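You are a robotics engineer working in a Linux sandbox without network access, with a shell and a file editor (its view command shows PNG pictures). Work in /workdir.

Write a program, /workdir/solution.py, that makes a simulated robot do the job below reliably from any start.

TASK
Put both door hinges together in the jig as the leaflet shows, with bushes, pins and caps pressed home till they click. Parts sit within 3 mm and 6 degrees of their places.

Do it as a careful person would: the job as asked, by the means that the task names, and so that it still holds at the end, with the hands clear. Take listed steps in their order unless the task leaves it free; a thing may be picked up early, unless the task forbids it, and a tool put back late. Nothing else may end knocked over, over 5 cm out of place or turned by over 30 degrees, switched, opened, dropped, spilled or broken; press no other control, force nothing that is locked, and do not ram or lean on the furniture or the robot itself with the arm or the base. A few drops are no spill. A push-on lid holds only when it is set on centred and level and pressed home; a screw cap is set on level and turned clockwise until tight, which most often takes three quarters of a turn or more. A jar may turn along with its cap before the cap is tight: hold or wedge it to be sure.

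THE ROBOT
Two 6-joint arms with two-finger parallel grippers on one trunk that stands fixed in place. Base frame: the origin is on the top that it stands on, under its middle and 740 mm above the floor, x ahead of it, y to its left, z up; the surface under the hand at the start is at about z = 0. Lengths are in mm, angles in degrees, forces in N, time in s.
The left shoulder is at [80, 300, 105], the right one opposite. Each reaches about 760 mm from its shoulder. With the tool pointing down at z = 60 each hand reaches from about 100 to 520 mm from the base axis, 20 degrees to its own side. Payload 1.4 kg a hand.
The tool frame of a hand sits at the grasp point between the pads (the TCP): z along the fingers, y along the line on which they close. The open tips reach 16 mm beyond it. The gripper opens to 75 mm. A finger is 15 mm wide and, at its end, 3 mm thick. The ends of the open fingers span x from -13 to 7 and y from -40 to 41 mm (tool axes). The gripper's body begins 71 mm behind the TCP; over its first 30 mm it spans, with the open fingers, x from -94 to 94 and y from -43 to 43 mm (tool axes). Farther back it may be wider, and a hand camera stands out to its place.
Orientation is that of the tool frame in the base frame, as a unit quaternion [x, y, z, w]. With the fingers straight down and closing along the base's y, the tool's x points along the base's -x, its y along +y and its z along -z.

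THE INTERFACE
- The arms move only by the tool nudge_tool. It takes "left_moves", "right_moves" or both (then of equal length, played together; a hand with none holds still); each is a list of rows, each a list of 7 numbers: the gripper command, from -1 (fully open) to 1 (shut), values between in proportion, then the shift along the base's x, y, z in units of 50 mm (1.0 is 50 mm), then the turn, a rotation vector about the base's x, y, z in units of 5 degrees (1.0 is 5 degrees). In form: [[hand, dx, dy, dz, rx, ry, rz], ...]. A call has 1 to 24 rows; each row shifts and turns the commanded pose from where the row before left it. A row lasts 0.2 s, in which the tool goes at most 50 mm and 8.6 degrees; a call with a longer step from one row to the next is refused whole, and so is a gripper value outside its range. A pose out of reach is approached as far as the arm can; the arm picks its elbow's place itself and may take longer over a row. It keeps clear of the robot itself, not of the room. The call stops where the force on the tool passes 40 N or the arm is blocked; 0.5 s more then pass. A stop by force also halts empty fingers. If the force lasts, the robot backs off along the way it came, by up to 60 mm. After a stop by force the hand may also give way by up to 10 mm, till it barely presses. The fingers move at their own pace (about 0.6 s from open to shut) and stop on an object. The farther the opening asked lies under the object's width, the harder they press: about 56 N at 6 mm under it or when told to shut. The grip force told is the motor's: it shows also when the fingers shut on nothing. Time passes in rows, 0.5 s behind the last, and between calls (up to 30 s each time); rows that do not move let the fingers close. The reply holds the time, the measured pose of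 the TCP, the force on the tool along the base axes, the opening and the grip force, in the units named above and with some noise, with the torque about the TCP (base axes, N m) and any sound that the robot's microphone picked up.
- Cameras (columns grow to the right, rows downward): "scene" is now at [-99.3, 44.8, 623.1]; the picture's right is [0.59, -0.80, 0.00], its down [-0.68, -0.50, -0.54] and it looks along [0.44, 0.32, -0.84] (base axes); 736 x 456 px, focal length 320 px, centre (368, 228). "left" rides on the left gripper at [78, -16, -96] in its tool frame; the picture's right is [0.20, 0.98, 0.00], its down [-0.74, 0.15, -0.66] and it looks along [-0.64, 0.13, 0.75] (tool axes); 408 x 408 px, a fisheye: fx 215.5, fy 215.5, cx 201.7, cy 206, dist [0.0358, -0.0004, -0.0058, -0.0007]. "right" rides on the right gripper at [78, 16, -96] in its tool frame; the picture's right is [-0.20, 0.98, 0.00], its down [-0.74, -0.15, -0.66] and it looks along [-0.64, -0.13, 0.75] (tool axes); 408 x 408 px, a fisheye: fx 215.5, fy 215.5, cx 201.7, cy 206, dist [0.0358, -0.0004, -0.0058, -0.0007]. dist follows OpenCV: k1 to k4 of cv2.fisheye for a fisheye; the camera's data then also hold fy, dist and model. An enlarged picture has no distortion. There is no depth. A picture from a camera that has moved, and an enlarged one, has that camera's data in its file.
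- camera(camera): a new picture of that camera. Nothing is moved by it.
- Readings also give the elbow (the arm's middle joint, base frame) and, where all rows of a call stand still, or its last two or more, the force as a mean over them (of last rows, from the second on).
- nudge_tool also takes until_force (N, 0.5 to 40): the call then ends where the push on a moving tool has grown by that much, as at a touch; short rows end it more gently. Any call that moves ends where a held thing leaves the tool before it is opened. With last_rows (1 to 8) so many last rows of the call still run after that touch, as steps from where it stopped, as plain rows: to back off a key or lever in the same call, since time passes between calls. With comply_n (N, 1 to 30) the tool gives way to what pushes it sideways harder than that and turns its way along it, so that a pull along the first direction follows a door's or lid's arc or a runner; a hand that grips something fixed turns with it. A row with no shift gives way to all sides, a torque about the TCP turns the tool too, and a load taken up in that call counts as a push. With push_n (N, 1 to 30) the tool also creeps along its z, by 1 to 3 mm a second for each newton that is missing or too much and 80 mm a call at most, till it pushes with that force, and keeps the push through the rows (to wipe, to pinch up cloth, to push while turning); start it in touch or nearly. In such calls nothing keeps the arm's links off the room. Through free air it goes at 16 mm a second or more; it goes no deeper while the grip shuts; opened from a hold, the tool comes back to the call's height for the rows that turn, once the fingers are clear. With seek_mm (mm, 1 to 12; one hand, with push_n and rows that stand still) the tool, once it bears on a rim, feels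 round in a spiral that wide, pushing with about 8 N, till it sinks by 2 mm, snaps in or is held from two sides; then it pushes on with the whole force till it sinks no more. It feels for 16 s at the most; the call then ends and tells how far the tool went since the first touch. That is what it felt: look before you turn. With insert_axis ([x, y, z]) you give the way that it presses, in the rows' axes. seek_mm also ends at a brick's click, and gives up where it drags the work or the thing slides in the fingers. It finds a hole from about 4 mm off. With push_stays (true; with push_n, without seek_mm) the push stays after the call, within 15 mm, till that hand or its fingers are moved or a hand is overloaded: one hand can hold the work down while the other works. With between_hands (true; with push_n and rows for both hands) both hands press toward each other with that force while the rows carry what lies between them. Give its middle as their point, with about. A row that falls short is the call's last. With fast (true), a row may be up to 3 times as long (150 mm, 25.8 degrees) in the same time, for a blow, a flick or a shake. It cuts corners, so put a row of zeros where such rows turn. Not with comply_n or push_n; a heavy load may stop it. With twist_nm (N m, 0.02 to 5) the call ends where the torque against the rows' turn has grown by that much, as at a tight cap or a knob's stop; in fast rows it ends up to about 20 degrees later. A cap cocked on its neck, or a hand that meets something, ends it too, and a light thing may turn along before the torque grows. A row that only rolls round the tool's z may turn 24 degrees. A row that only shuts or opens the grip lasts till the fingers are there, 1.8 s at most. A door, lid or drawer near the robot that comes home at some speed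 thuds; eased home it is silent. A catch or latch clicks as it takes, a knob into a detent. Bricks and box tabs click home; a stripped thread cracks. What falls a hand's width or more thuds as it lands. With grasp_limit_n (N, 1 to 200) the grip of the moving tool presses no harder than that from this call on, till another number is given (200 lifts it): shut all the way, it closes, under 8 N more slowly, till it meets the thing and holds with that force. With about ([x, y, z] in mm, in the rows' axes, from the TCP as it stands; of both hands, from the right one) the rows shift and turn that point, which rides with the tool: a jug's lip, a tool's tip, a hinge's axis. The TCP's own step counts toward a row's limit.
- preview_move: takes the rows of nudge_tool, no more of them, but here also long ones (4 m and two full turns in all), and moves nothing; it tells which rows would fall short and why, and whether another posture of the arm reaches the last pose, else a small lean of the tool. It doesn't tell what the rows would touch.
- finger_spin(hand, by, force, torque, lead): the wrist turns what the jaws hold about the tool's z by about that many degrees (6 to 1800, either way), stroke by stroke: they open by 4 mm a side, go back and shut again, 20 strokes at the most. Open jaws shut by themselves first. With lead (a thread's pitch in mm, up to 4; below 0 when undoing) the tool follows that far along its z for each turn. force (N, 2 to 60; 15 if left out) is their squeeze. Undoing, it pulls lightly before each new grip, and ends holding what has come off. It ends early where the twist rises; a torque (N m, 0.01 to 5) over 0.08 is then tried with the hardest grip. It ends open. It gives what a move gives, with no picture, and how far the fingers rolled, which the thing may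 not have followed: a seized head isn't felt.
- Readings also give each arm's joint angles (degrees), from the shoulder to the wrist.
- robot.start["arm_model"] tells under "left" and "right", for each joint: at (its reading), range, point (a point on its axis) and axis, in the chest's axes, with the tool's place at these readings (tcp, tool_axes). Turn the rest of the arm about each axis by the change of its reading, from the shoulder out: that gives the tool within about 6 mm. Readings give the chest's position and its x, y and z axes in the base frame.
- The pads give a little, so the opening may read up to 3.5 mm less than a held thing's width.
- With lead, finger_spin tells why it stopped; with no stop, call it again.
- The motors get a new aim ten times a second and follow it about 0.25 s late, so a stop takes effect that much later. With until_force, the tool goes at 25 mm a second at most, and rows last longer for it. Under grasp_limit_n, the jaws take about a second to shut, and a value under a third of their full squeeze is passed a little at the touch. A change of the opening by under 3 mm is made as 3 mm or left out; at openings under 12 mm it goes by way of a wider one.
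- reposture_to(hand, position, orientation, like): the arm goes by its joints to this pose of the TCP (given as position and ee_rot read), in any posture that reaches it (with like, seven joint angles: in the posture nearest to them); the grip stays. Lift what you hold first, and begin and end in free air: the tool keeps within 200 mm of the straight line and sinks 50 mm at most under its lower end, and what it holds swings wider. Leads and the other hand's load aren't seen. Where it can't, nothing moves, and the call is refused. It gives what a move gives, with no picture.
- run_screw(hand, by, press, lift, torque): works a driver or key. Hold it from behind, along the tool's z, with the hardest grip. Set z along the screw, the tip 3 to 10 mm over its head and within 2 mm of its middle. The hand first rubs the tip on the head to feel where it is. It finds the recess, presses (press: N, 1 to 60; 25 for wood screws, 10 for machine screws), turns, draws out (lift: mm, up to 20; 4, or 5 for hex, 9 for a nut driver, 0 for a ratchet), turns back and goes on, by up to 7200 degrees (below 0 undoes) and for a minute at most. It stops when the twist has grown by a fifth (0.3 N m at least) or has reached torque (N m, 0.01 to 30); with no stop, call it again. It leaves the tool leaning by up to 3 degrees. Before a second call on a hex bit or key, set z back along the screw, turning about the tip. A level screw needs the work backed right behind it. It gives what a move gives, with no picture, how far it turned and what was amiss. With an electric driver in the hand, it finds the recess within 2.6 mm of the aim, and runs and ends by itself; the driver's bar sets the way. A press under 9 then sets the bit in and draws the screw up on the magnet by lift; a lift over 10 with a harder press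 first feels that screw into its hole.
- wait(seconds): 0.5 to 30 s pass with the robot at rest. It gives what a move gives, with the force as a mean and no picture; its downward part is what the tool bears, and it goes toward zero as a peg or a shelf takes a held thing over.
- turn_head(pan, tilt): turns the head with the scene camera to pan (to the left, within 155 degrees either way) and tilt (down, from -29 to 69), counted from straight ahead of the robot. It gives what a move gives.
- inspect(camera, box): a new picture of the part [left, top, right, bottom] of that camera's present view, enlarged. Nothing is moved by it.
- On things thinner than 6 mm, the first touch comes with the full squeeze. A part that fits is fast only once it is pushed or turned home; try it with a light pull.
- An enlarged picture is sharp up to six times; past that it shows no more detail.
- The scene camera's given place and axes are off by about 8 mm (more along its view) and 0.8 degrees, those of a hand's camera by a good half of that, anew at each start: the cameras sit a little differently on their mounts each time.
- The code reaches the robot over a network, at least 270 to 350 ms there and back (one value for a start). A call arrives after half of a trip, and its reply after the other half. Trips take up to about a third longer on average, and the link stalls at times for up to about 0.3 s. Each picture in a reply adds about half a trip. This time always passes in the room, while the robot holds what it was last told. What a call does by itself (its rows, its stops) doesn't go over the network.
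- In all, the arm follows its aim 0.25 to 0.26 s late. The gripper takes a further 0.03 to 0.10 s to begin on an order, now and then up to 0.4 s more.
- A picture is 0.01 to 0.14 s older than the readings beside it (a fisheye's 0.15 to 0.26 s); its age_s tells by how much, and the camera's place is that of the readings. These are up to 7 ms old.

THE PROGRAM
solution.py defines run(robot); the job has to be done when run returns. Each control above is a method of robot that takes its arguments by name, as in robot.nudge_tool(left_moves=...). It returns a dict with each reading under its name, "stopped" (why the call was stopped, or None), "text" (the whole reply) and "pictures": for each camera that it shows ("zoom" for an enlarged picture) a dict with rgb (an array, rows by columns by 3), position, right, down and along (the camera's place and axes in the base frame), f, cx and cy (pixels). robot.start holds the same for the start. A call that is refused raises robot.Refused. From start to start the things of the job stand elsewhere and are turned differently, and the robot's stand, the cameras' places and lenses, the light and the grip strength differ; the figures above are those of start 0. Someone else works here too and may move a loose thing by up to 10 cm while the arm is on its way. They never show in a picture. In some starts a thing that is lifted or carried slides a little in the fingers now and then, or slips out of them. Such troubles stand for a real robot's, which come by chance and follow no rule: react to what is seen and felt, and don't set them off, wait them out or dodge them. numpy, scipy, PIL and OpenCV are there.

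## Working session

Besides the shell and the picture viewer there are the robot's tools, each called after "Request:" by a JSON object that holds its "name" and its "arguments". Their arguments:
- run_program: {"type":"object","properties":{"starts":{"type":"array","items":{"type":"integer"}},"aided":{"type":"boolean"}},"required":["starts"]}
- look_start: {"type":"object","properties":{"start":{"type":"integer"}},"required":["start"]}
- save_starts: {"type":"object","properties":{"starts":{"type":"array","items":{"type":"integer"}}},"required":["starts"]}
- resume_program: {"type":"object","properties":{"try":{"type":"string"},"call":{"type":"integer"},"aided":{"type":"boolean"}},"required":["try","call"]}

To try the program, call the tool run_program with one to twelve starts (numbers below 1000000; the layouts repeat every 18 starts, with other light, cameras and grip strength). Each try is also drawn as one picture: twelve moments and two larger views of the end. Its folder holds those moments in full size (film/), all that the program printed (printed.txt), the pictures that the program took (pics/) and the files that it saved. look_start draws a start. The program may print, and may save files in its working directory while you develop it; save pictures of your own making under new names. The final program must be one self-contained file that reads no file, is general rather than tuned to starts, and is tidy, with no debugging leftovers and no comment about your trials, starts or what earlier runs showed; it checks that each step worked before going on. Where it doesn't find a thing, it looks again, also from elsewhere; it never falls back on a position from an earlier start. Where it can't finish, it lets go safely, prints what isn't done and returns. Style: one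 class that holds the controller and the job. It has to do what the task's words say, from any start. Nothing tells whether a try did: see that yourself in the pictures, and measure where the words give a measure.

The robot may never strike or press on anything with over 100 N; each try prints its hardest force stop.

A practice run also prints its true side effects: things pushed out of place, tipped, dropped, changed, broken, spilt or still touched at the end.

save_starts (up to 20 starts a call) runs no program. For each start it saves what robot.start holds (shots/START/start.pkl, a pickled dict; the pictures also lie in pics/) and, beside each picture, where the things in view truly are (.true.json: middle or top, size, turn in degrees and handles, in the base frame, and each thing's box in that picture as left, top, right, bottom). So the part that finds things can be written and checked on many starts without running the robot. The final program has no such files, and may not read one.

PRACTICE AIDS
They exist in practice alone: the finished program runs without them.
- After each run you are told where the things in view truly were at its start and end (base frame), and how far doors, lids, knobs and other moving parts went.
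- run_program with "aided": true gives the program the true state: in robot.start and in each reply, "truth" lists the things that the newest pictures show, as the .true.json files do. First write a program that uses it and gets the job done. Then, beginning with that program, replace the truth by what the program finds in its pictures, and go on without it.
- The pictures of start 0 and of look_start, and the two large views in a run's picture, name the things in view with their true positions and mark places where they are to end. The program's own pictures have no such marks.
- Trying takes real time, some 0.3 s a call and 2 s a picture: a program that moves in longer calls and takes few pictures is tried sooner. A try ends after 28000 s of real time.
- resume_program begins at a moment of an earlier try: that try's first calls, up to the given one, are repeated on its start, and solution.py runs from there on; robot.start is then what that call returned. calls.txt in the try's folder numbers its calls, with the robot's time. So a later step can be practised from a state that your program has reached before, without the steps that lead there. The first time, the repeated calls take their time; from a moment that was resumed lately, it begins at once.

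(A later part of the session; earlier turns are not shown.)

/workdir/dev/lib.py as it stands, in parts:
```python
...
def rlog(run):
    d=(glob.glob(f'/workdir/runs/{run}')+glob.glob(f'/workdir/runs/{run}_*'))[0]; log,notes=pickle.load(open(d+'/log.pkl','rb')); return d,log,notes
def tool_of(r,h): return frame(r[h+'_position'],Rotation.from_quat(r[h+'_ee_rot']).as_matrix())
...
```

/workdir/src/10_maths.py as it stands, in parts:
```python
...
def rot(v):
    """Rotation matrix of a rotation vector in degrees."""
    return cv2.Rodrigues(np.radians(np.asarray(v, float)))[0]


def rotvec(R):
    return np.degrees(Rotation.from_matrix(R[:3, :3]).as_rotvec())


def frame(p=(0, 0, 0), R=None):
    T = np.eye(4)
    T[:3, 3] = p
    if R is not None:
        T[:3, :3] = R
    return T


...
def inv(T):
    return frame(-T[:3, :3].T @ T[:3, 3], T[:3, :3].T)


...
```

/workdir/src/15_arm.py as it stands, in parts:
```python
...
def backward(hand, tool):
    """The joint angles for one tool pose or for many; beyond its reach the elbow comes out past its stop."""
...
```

```bash
cd /workdir; grep -v "settle\|   #" runs/021_start0/log.txt | cut -c1-160 | awk '/DONE fork 1/{p=1} p||/DONE|!!/' | head -120; echo; grep -v "   #" runs/021_start1/log.txt | cut -c1-160 | awk '/DONE fork 0/{p=1} p||/DONE|!!/' | head -70
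```

```text
#10 !! body 0 the left arm finds no path
#41 DONE body 0 56.0
#75 DONE body 1 106.0
#105 DONE bush 0 150.3
#137 DONE bush 1 195.6
#159 DONE fork 0 229.1
#168 !! fork 1 the fork 1 slipped out
#215 DONE fork 1 339.2
#215 pick pin 0 left 6.149450928862819 18 [ -3.93  -9.48 -44.88]
#221 gripped 16.5 [-0.19  0.38  0.1  -0.11 -0.22  0.03]
#226 off seat [ 1.43  0.94 65.46] 0.4676220338964157 in hand [  6.22   0.13  59.64  -3.03   8.15 -45.8 ]
#228 off seat [-0.15  1.15 47.18] 0.24959105133667084 in hand [  6.2    0.27  59.67  -3.16   8.1  -45.89]
#230 off seat [ 0.14 -0.12 46.86] 0.04574760450252008 in hand [  6.2    0.33  59.73  -3.22   8.1  -45.97]
#231 feed 1.2 lag -1.3 [ 0.2   0.2  -1.32] [0.5, -0.4, 0.4]
#232 feed 1.2 lag -2.5 [ 0.28  0.17 -2.55] [1.5, -1.5, 1.4]
#233 feed 1.2 lag 0.8 [ 0.24 -0.04  0.78] [1.0, -0.2, 3.5]
#237 rests pin 0 True [-0.32  0.96 28.02] 1.037284825283405
#241 press 10 [-1.35  1.15 27.21] [1.3, 1.2, 6.9] None
#242 press 18 [-1.12  1.28 21.02] [2.3, -0.8, 8.9] None
#243 press 24 [-1.63  1.43 15.42] [1.9, -0.8, 12.5] None
#244 press 28 [-1.68  1.58  5.6 ] [2.0, -0.7, 13.0] None
#245 press 31 [-1.91  1.68  0.66] [2.8, -0.2, 20.7] snap
#248 rests pin 0 True [-0.39  0.43  0.61] 0.8307411381491681
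#248 DONE pin 0 386.0
#248 pick pin 1 left 5.6764273376036 18 [ -2.62  -9.77 -29.92]
#257 gripped 16.5 [ 0.78 -0.26  1.97 -0.01 -0.24 -0.12]
#262 off seat [-3.26  3.14 64.84] 1.290446614452126 in hand [  4.5    0.92  58.03  -2.65   7.75 -29.94]
#265 off seat [-1.27 -0.46 46.8 ] 0.32460251171505927 in hand [  4.42   0.92  58.01  -2.61   7.61 -29.89]
#268 off seat [-1.2   0.11 46.25] 0.27979538220257794 in hand [  4.47   0.91  58.05  -2.6    7.64 -29.96]
#273 off seat [-1.77 -0.91 46.61] 0.5849924124816747 in hand [  4.5    0.92  58.09  -2.61   7.73 -29.85]
#274 feed 1.2 lag -2.0 [-0.27  0.52 -2.03] [0.4, 2.1, 0.4]
#275 feed 1.2 lag -1.9 [-0.11  0.64 -1.86] [1.5, 0.9, 0.9]
#276 feed 1.2 lag -0.0 [-0.42  0.51 -0.  ] [1.6, 0.9, 4.7]
#280 rests pin 1 True [-0.84  0.5  27.82] 0.9927030041504837
#284 press 10 [-1.99 -0.64 25.2 ] [-0.7, 1.6, 5.5] None
#285 press 18 [-2.38 -0.23 19.9 ] [1.1, 1.3, 10.2] None
#286 press 24 [-2.55 -0.   12.34] [1.7, 2.1, 13.4] None
#287 press 28 [-2.71  0.25  1.38] [1.6, 1.9, 13.0] snap
#290 rests pin 1 True [-0.76  0.12  0.88] 0.7146798340583713
#290 DONE pin 1 439.8
#290 pick roller 0 left 7.450619834019217 24 [  0.   0. -45.]
#296 gripped 22.4 [ 0.19 -0.55 -0.04 -0.32  0.16 -0.13]
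#301 off seat [-1.32  1.75 34.31] 0.6888908539390938 in hand [ -1.6    0.42  18.05   0.74  -0.54 -44.87]
#303 off seat [ 0.56 -0.35 23.98] 0.48792201957430154 in hand [ -1.62   0.44  18.1    0.84  -0.94 -44.87]
#304 feed 1.2 lag -2.0 [-1.29 -0.13 -1.94] [-0.2, 0.4, 0.7]
#305 feed 1.2 lag -2.3 [-1.14  0.23 -2.32] [-0.4, 0.2, 1.3]
#309 rests roller 0 True [-0.09  0.29  0.07] 0.039056246061898246
#309 DONE roller 0 466.3
#309 pick roller 1 left 7.077969393052357 24 [  0.   0. -45.]
#317 gripped 22.2 [-1.28  0.24  0.27 -0.07  0.13  0.49]
#322 off seat [-2.71  1.29 34.23] 1.0142784886279932 in hand [ -0.87   0.38  17.97  -0.39   1.82 -45.55]
#327 off seat [-0.09 -0.13 24.21] 0.26613185578931403 in hand [ -0.88   0.39  18.08  -0.5    2.08 -45.54]
#328 feed 1.2 lag -3.0 [-0.96 -0.57 -3.01] [1.4, 0.8, 1.2]
#329 feed 1.2 lag -2.4 [-0.89 -0.22 -2.36] [0.3, 1.2, 1.4]
#333 rests roller 1 True [ 0.22 -0.01  0.07] 0.23972453653960837
#333 DONE roller 1 498.9
#333 pick cap 0 left 7.082655257426312 16 [  0.   0. -45.]
#339 gripped 14.7 [-0.11 -0.06 -0.49  0.    0.25  0.19]
#344 off seat [-0.76  1.78 24.41] 0.34127318998549655 in hand [ -1.76   0.51  18.76   0.18  -0.44 -45.2 ]
#348 off seat [-0.27 -0.18 11.82] 0.33035666567880717 in hand [ -1.8    0.53  18.84   0.21  -0.27 -45.2 ]
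#349 feed 1.2 lag -3.0 [ 0.    0.02 -2.95] [1.7, -0.1, 0.4]
#353 rests cap 0 True [0.03 0.38 2.14] 1.1440979193450738
#357 press 10 [-1.23  0.24  4.07] [1.4, -0.3, 9.8] None
#358 press 18 [-1.13  0.4   2.77] [1.0, -0.7, 14.6] snap
#361 rests cap 0 True [ 0.03 -0.12  0.41] 0.9387904655153201
#361 DONE cap 0 536.8
#361 pick cap 1 left 7.3778583092382215 16 [  0.   0. -60.]
#368 gripped 15.0 [-1.8  -0.4  -0.27 -0.19  0.42 -0.09]
#373 off seat [-2.95  2.43 24.78] 1.1849614598140707 in hand [ -0.98   0.51  18.42   0.13  -0.18 -59.89]
#375 off seat [ 0.36 -0.73 12.3 ] 0.48661125967954316 in hand [ -1.05   0.53  18.55   0.19  -0.12 -59.87]
#376 feed 1.2 lag -2.9 [-0.36  0.15 -2.88] [-0.2, -0.4, 1.6]
#380 rests cap 1 True [-0.2  -0.04  2.27] 1.1414978518534344
#384 press 10 [0.08 0.46 3.74] [0.5, 1.3, 9.5] snap
#387 rests cap 1 True [ 0.   -0.15  0.45] 0.7687018877504904
#387 DONE cap 1 571.1
!! done 12

#37 !! body 0 the body 0 slipped out
#63 DONE body 0 106.4
#95 DONE body 1 154.7
#150 DONE bush 0 264.1
#234 DONE bush 1 385.2
#268 DONE fork 0 449.9
#268 pick fork 1 right 7.137481496631825 30 [ 11.77 -11.77  89.44]
#278 settle [ 0.23  1.87 -5.11]
#279 settle [ 0.58  2.88 -4.77]
#280 settle [ 0.11  3.72 -6.09]
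#281 settle [ 0.74  3.32 -6.58]
#282 gripped 29.6 [ 1.57 -2.25  6.74  0.37  0.28  0.04]
#287 off seat [ -5.43 -28.91  42.69] 0.5183423222547984 in hand [-13.79   0.07  45.15  11.09  11.58  88.62]
#288 settle [ 4.3   3.81 -2.2 ]
#289 settle [ 4.08  3.34 -2.25]
#290 settle [ 4.08  3.24 -2.45]
#291 settle [ 3.88  3.34 -2.45]
#292 off seat [ -3.63 -27.8    6.49] 0.541148580661537 in hand [-13.75   0.04  45.13  11.18  11.67  88.6 ]
#293 settle [ 4.46  2.92 -2.42]
#294 settle [ 4.43  2.22 -2.42]
#295 settle [ 4.59  1.83 -2.41]
#296 settle [ 4.2   1.63 -2.41]
#297 off seat [ -1.99 -28.49   6.53] 0.3468290865194651 in hand [-13.71   0.03  45.1   11.21  11.68  88.59]
#298 settle [ 3.37  1.75 -2.22]
#299 settle [ 3.14  1.13 -2.16]
#300 settle [ 3.24  1.23 -2.16]
#301 settle [ 3.04  1.33 -2.16]
#302 off seat [ -1.   -28.83   6.82] 0.10965250775585896 in hand [-13.74   0.02  45.08  11.18  11.65  88.59]
#303 feed 1.2 lag 5.6 [3.58 2.13 5.63] [-0.9, -1.6, 13.1]
#304 feed 2.4 lag 5.6 [3.6  2.12 5.56] [-1.2, -3.8, 11.1]
#305 feed 3.6 lag 5.6 [3.38 2.26 5.55] [-1.2, -4.5, 9.1]
#306 feed 0 lag 5.4 [3.57 2.15 5.34] [-1.2, -5.0, 9.3]
#309 settle [ 4.05  0.93 -1.72]
#310 settle [ 4.05  0.93 -1.72]
#311 settle [ 4.06  1.05 -0.7 ]
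#312 settle [ 3.87 -1.29 -2.7 ]
#313 off seat [  1.66 -28.16   5.89] 0.40232668145832307 in hand [-13.73   0.07  45.03  11.26  11.88  88.6 ]
#314 settle [ 3.75  0.22 -1.62]
#315 settle [ 3.56 -0.15 -1.88]
#316 settle [ 3.64  0.77 -1.16]
#317 settle [ 3.74  0.67 -1.26]
#318 off seat [ -1.47 -28.36   8.23] 0.26826130337551524 in hand [-13.69   0.13  44.96  11.22  11.96  88.6 ]
#319 settle [ 4.02  1.09 -0.86]
#320 settle [ 3.3   1.19 -1.55]
#321 settle [ 4.23  0.94 -1.54]
#322 settle [ 3.81  0.75 -1.45]
#323 off seat [ -0.81 -29.09   7.28] 0.23541383523181542 in hand [-13.71   0.16  44.95  11.17  12.    88.61]
#324 feed 1.2 lag 5.9 [3.73 1.61 5.88] [-0.2, -2.9, 10.8]
#325 feed 2.4 lag 5.7 [3.29 1.74 5.72] [-1.1, -3.9, 9.1]
#326 feed 3.6 lag 5.6 [3.62 2.03 5.62] [-1.1, -4.1, 8.8]
#327 feed 0 lag 5.6 [3.88 2.36 5.59] [-0.7, -5.3, 8.2]
#330 settle [ 3.86  0.46 -2.71]
#331 settle [ 2.77  1.23 -2.4 ]
#332 settle [ 3.73  1.24 -2.08]
#333 settle [ 4.    2.24 -1.06]
#334 off seat [ -2.79 -28.81   7.88] 0.4486210453344022 in hand [-13.72   0.22  44.88  11.13  12.06  88.62]
#335 settle [ 4.25  1.98 -1.19]
#336 settle [ 3.79  1.97 -1.5 ]
#337 settle [ 4.72  1.62 -1.49]
#338 settle [ 3.5  1.6 -1.4]
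#339 off seat [ -2.23 -29.02   7.65] 0.4082412720939112 in hand [-13.68   0.26  44.86  11.09  12.13  88.63]
#340 settle [ 3.67  1.48 -1.48]
#341 settle [ 3.88  1.48 -1.48]
#342 settle [ 3.78  1.6  -1.18]
#343 settle [ 3.68  1.5  -1.28]
#344 off seat [ -1.97 -28.45   7.8 ] 0.355366655665529 in hand [-13.64   0.3   44.83  11.05  12.17  88.64]
#345 feed 1.2 lag 5.9 [3.77 2.55 5.92] [-0.5, -1.3, 12.6]
#346 feed 2.4 lag 5.6 [3.92 2.38 5.57] [-0.9, -5.5, 9.0]
#347 feed 3.6 lag 6.1 [4.11 3.77 6.04] [0.1, -4.5, 5.8]
#348 feed 0 lag 5.6 [4.2  3.1  5.57] [-0.5, -5.4, 6.6]
```

View /workdir/runs/021_start0/film.png

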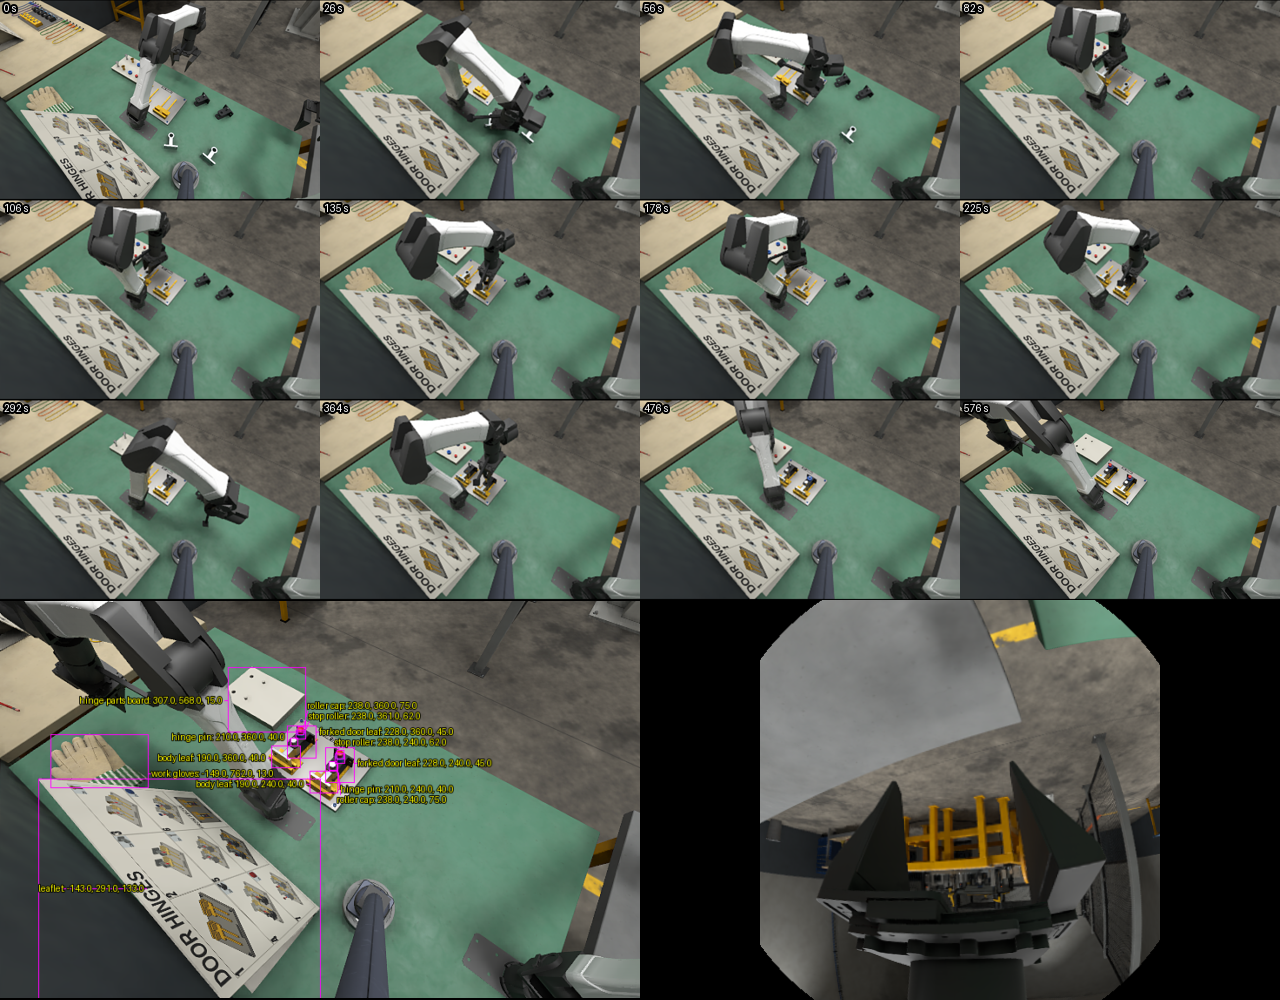

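```bash
cd /workdir/dev; cat > a_aim.py <<'E'
from lib import *
d,log,notes=rlog(sys.argv[1]); h=sys.argv[2]; a,b=int(sys.argv[3]),int(sys.argv[4]); every=int(sys.argv[5]) if len(sys.argv)>5 else 1
aim=tool_of(log[0][2],h)
for i,(n,k,r) in enumerate(log):
    if n=='nudge_tool' and h+'_moves' in k and 'refused' not in r:
        for row in k[h+'_moves']: aim=frame(aim[:3,3]+50*np.array(row[1:4]),rot(5*np.array(row[4:]))@aim[:3,:3])
        T=tool_of(r,h); ex={x:y for x,y in r.items() if not x.startswith(('left_','right_','chest','head','clock','text','pictures','truth','arm_model')) and 'allow' not in x and y}
        if a<=i<=b and (i%every==0 or ex): print(i,len(k[h+'_moves']),'cart',T[:3,3]-aim[:3,3],rotvec(T@inv(aim)),'joint',backward(h,T)-backward(h,aim),'q',backward(h,T).round(),ex)
        if r['stopped'] or any('reach' in x for x in r): aim=T
E
python3 a_aim.py 021_start1 right 0 300 4 | cut -c1-260; python3 a_aim.py 021_start1 left 20 60 1 | cut -c1-300
```

```text
100 1 cart [ 4.23  2.2  -0.59] [-0.17  0.22 -0.02] joint [-0.64  1.02 -0.94  0.14  0.42 -0.47] q [66. -1. 19. 43. -3.  5.] {}
116 1 cart [ 5.6   3.29 -7.99] [0.62 0.67 0.35] joint [ 0.81  2.21 -0.3  -1.07  0.35  0.49] q [-18.   3.  27.  56.  -1.  24.] {}
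124 2 cart [ 5.66  3.26 -4.32] [-0.54  0.82  0.02] joint [-0.79  2.11 -1.79  0.51  0.53 -0.79] q [64. 22. -3. 69. -1. 26.] {}
128 2 cart [ 6.44  2.52 -4.  ] [-0.92  0.54  0.41] joint [-0.75  2.25 -2.05  0.83  0.15 -1.16] q [64. 22. -2. 69. -1. 26.] {}
136 1 cart [ 2.83  0.63 -2.45] [-0.4   0.27  0.26] joint [-0.36  0.95 -0.69  0.21  0.09 -0.62] q [64. 22.  1. 65. -1. 27.] {}
140 2 cart [ 0.69  5.66 -2.78] [-0.19  0.96  0.98] joint [ 0.06  1.97 -1.98  0.63  0.77 -0.92] q [63. 24. -2. 68.  2. 30.] {}
144 2 cart [0.37 6.87 5.65] [0.71 0.72 0.56] joint [ 0.06  0.96 -2.61  1.36  0.96 -0.5 ] q [63. 24. -1. 67.  2. 30.] {}
147 3 cart [ 1.41 24.32 40.94] [8.21 0.27 0.02] joint [-0.23 -4.07 -4.82  1.71  3.97 -0.52] q [63. 24. -1. 67.  2. 30.] {'heard': 'snap'}
148 3 cart [1.02 3.84 0.97] [0.18 0.98 0.17] joint [-0.28  1.13 -1.67  0.84  0.95 -0.44] q [63. 24. -1. 67.  2. 30.] {}
156 2 cart [ 3.08  3.8  -9.75] [0.69 1.18 0.18] joint [ 1.32  2.07  0.69 -1.37 -0.19  1.13] q [-34.  -8.  38.  56.  -1.  23.] {}
160 4 cart [ 2.49  4.03 -8.39] [1.11 1.06 0.17] joint [ 0.97  1.78  0.63 -0.9   0.25  0.83] q [-34.  -9.  34.  61.  -1.  23.] {}
168 2 cart [ 2.91  2.13 -8.09] [-0.12  1.26  0.56] joint [-0.75  2.02  0.23 -1.39  0.92 -1.28] q [48. -5. 29. 64. -2. 57.] {}
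172 1 cart [ 3.58  3.09 -5.99] [0.35 1.14 0.37] joint [-0.9   1.76 -0.02 -1.33  1.14 -1.23] q [49. -5. 30. 64. -2. 57.] {}
176 1 cart [ 1.7  -0.59 -9.19] [-0.44  1.6   0.15] joint [-1.04  1.79  0.71 -1.19  0.99 -1.15] q [49. -6. 30. 64. -3. 58.] {}
180 3 cart [3.81 3.37 2.01] [0.35 1.41 0.6 ] joint [-1.05  1.71 -1.8   0.63  1.39 -1.58] q [49. -6. 30. 63. -3. 58.] {}
184 1 cart [ 2.17 -0.28 -2.62] [ 0.14  0.72 -0.09] joint [-0.87  0.7   0.07 -0.45  0.68 -0.76] q [49. -6. 30. 63. -3. 58.] {}
188 1 cart [ 6.51  3.88 -5.64] [ 0.41  0.59 -0.  ] joint [-1.09  1.86 -0.25 -1.61  0.76 -1.06] q [49. -6. 30. 64. -3. 59.] {}
192 1 cart [ 4.32  3.11 -5.95] [0.32 0.79 0.33] joint [-0.85  1.65  0.03 -1.48  0.86 -1.15] q [49. -6. 30. 64. -3. 59.] {}
196 1 cart [ 5.58  4.5  -4.03] [0.23 0.25 0.61] joint [-0.5   1.77 -0.59 -1.24  0.38 -1.1 ] q [49. -6. 29. 64. -2. 59.] {}
204 11 cart [2.13 1.27 2.2 ] [1.16 0.97 0.25] joint [-1.21  0.24 -0.55 -0.    1.56 -1.39] q [49. -6. 30. 63. -2. 59.] {}
208 1 cart [ 6.06  6.25 -4.  ] [0.86 0.66 0.22] joint [-0.86  1.91 -0.64 -1.54  1.09 -1.05] q [49. -6. 30. 64. -2. 59.] {}
212 1 cart [ 6.46  5.34 -2.29] [ 0.47 -0.23 -0.11] joint [-0.41  1.44 -0.76 -1.19  0.15 -0.3 ] q [48. -6. 29. 64. -1. 58.] {}
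220 1 cart [ 2.87  1.28 -1.93] [ 0.32  0.76 -0.11] joint [-0.84  1.01 -0.34 -0.41  0.79 -0.72] q [48. -4. 32. 61. -1. 58.] {}
224 2 cart [ 5.92  4.28 -2.54] [-0.15  0.46  0.26] joint [-0.42  2.17 -1.37 -0.36  0.23 -0.68] q [46. -2. 30. 62.  2. 53.] {}
228 1 cart [5.21 6.97 4.81] [1.57 0.94 0.44] joint [-0.9   1.28 -2.13  0.36  1.75 -1.35] q [46. -2. 30. 62.  1. 53.] {}
231 3 cart [ 7.04 26.67 25.41] [ 7.85  0.1  -0.11] joint [-0.6  -1.82 -4.61  0.75  5.41 -0.86] q [46. -2. 31. 62.  1. 53.] {'heard': 'snap'}
232 3 cart [4.82 3.53 3.34] [0.66 0.65 0.12] joint [-0.84  1.13 -1.71  0.57  0.92 -0.97] q [46. -2. 31. 62.  2. 53.] {}
236 9 cart [ 7.83  3.24 -2.67] [ 0.06 -0.42  0.14] joint [ 0.31 -1.54  2.44 -0.54  0.14  0.25] q [-139.   13.   -4.   56.    1.   -3.] {}
272 24 cart [ 4.07  4.37 -5.43] [ 0.4   0.92 -0.28] joint [ 0.98  1.08  0.21 -0.35 -0.29  1.27] q [-6. -8. -4. 76.  1.  8.] {}
276 2 cart [  4.56   1.52 -11.78] [-1.89  0.57  0.82] joint [-0.59  3.02 -2.51  1.26  0.47 -1.36] q [ 79.  42. -29.  67.  -8.  39.] {}
280 2 cart [ 2.87  3.78 -9.21] [-1.15  0.79  0.75] joint [-0.47  2.74 -2.59  0.96  0.8  -1.1 ] q [ 79.  42. -25.  62.  -9.  40.] {}
284 5 cart [ 3.22  1.35 -8.8 ] [-1.02  0.79  0.21] joint [-0.57  1.9  -1.37  0.53  0.73 -0.65] q [ 78.  47. -49.  81.  -8.  40.] {}
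288 7 cart [ 3.73  2.55 -1.2 ] [-0.06  1.16  0.33] joint [-1.58  1.32 -0.68 -0.58  1.25 -1.84] q [ 68. -14.  41.  57. -13.  65.] {}
296 2 cart [ 6.16  1.21 -8.46] [-0.6   0.47  0.02] joint [-1.67  1.85  0.62 -2.13  0.39 -1.7 ] q [ 68. -14.  41.  57. -13.  65.] {}
300 1 cart [ 4.9  -0.46 -9.44] [-1.07  0.77  0.12] joint [-1.6   1.97  0.75 -1.84  0.5  -1.72] q [ 68. -14.  41.  58. -13.  65.] {}
20 22 cart [-0.47  1.88  2.76] [-0.14 -0.23  0.46] joint [-0.1  -0.66  0.13  0.27  0.42 -0.41] q [-68.   2.  15.  43.  -6.  10.] {}
21 1 cart [-0.57  1.98  2.66] [-0.13 -0.09  0.33] joint [-0.03 -0.63  0.11  0.34  0.21 -0.3 ] q [-68.   2.  15.  43.  -6.  10.] {}
24 20 cart [-1.08  1.93 -0.37] [-0.06 -0.84 -0.88] joint [-0.22 -0.58  0.61 -0.36  0.66  0.69] q [-54.  16.   0.  74. -18. -99.] {}
26 24 cart [-1.65 -1.54 -1.7 ] [0.22 0.69 0.71] joint [-0.    0.79 -0.59  0.29 -0.62 -0.72] q [-76.   5.  14.  71.   8.  60.] {}
27 6 cart [-0.93 -0.95 -2.98] [-0.12  0.41  0.68] joint [-0.    0.44  0.09 -0.4  -0.42 -0.71] q [-80.   2.  17.  70.  14.  94.] {}
29 24 cart [-1.14 -0.45 -1.33] [ 0.74  0.21 -0.27] joint [-0.6   0.4  -0.05  0.24  0.59 -0.19] q [-31.  -9.  30.  55.   7. -12.] {}
30 6 cart [-1.04  0.03  2.67] [ 0.07 -0.32 -0.2 ] joint [-0.23 -0.57 -0.12  0.44  0.2   0.03] q [-25. -10.  34.  50.   6. -25.] {}
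32 3 cart [-0.02 -1.72  3.74] [-0.43 -0.25  0.12] joint [-0.17 -0.49 -0.43  0.56 -0.2  -0.36] q [-24.  -8.  39.  43.   6. -24.] {}
34 4 cart [ 0.37 -0.42  3.83] [-0.15 -0.41  0.25] joint [-0.08 -0.65 -0.32  0.57  0.12 -0.31] q [-24.  -6.  42.  38.   6. -24.] {}
35 1 cart [ 0.17 -0.32  2.83] [-0.04 -0.28  0.26] joint [-0.11 -0.45 -0.27  0.49  0.18 -0.34] q [-24.  -6.  42.  38.   6. -24.] {}
36 4 cart [ -9.47   3.29 -11.88] [ 1.02  2.53 -0.12] joint [-0.13  1.07  1.6   0.07 -0.12 -0.04] q [-25.  -8.  39.  44.   6. -24.] {}
37 6 cart [ -0.65   0.72 -16.16] [0.3  0.7  0.14] joint [ 0.1   0.78  2.96 -2.98 -0.   -0.05] q [-24. -10.  30.  54.   6. -24.] {'stopped': 'stopped in row 5 (left hand): the held thing left the tool; the commanded pose is now the measured one', 'stopped in row 5 (left hand)': 'the held thing left t
38 1 cart [-2.28  0.75 -1.7 ] [ 0.15  0.49 -0.15] joint [-0.01 -0.02  0.35  0.17 -0.09  0.11] q [-24. -10.  30.  54.   5. -24.] {}
39 1 cart [-2.48  0.15 -1.7 ] [ 0.27  0.49 -0.13] joint [-0.23  0.04  0.29  0.23  0.07 -0.09] q [-25. -10.  30.  54.   6. -25.] {}
42 3 cart [ 0.69 -1.04  0.49] [-0.23  0.63 -0.24] joint [ 0.23  0.66 -0.65  0.39 -0.59  0.34] q [-27. -14.  36.  53.  10. -38.] {}
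44 3 cart [ 0.29 -1.99  1.66] [-0.47 -0.47  0.01] joint [-0.26 -0.46  0.01 -0.13 -0.14 -0.32] q [-26. -12.  43.  45.  10. -38.] {}
46 4 cart [0.66 0.12 3.48] [-0.1  -0.66 -0.32] joint [-0.04 -0.84 -0.12  0.27  0.13  0.32] q [-26. -11.  46.  41.  10. -38.] {}
47 1 cart [0.36 0.12 2.48] [ 0.07 -0.41 -0.06] joint [-0.11 -0.5  -0.17  0.34  0.24  0.  ] q [-26. -10.  46.  41.  10. -38.] {}
48 4 cart [-8.61  3.15 -9.88] [ 0.87  2.15 -0.26] joint [-0.11  0.73  1.53  0.03 -0.19  0.11] q [-26. -12.  42.  47.  10. -38.] {}
49 6 cart [ -6.37   2.55 -11.18] [ 1.02  2.45 -0.01] joint [-0.01  1.12  1.49  0.05 -0.15 -0.04] q [-26. -14.  32.  60.  10. -38.] {}
51 11 cart [-5.05  2.3  -1.57] [0.46 1.14 0.05] joint [-0.19 -0.02  0.32  0.72 -0.77 -0.34] q [-63.   9.  12.  63.  15. -66.] {}
53 5 cart [-6.52  1.33 -2.45] [ 0.51  1.55 -0.  ] joint [-0.31  0.3   0.12  0.89 -1.1  -0.47] q [-63.  10.  16.  58.  16. -65.] {}
54 1 cart [-5.82  1.54 -7.38] [ 1.28  1.87 -0.05] joint [-0.22  1.27  0.07  0.76 -1.03 -0.33] q [-62.  10.  16.  58.  16. -65.] {}
55 1 cart [-4.    1.39 -7.4 ] [ 1.23  1.81 -0.53] joint [ 0.04  1.34  0.01  0.46 -1.1   0.45] q [-62.  10.  16.  58.  16. -65.] {}
56 1 cart [-4.09  1.24 -7.63] [ 1.22  1.91 -0.34] joint [ 0.06  1.42 -0.04  0.51 -1.17  0.26] q [-62.  10.  16.  58.  16. -65.] {}
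58 4 cart [-3.28  3.35 -4.32] [0.92 1.67 0.08] joint [ 0.32  0.67  0.08  0.8  -1.09  0.1 ] q [-63.  10.  18.  55.  16. -65.] {}
59 6 cart [-1.99  3.11 -0.13] [0.7  0.97 0.15] joint [ 0.23  0.18 -0.26  1.15 -0.55  0.01] q [-63.  11.  20.  53.  16. -65.] {}
60 1 cart [-3.68  4.38 -6.58] [ 1.15  1.3  -0.04] joint [ 0.11  0.63  0.67  0.29 -0.65  0.06] q [-63.  10.  20.  52.  16. -65.] {}
```

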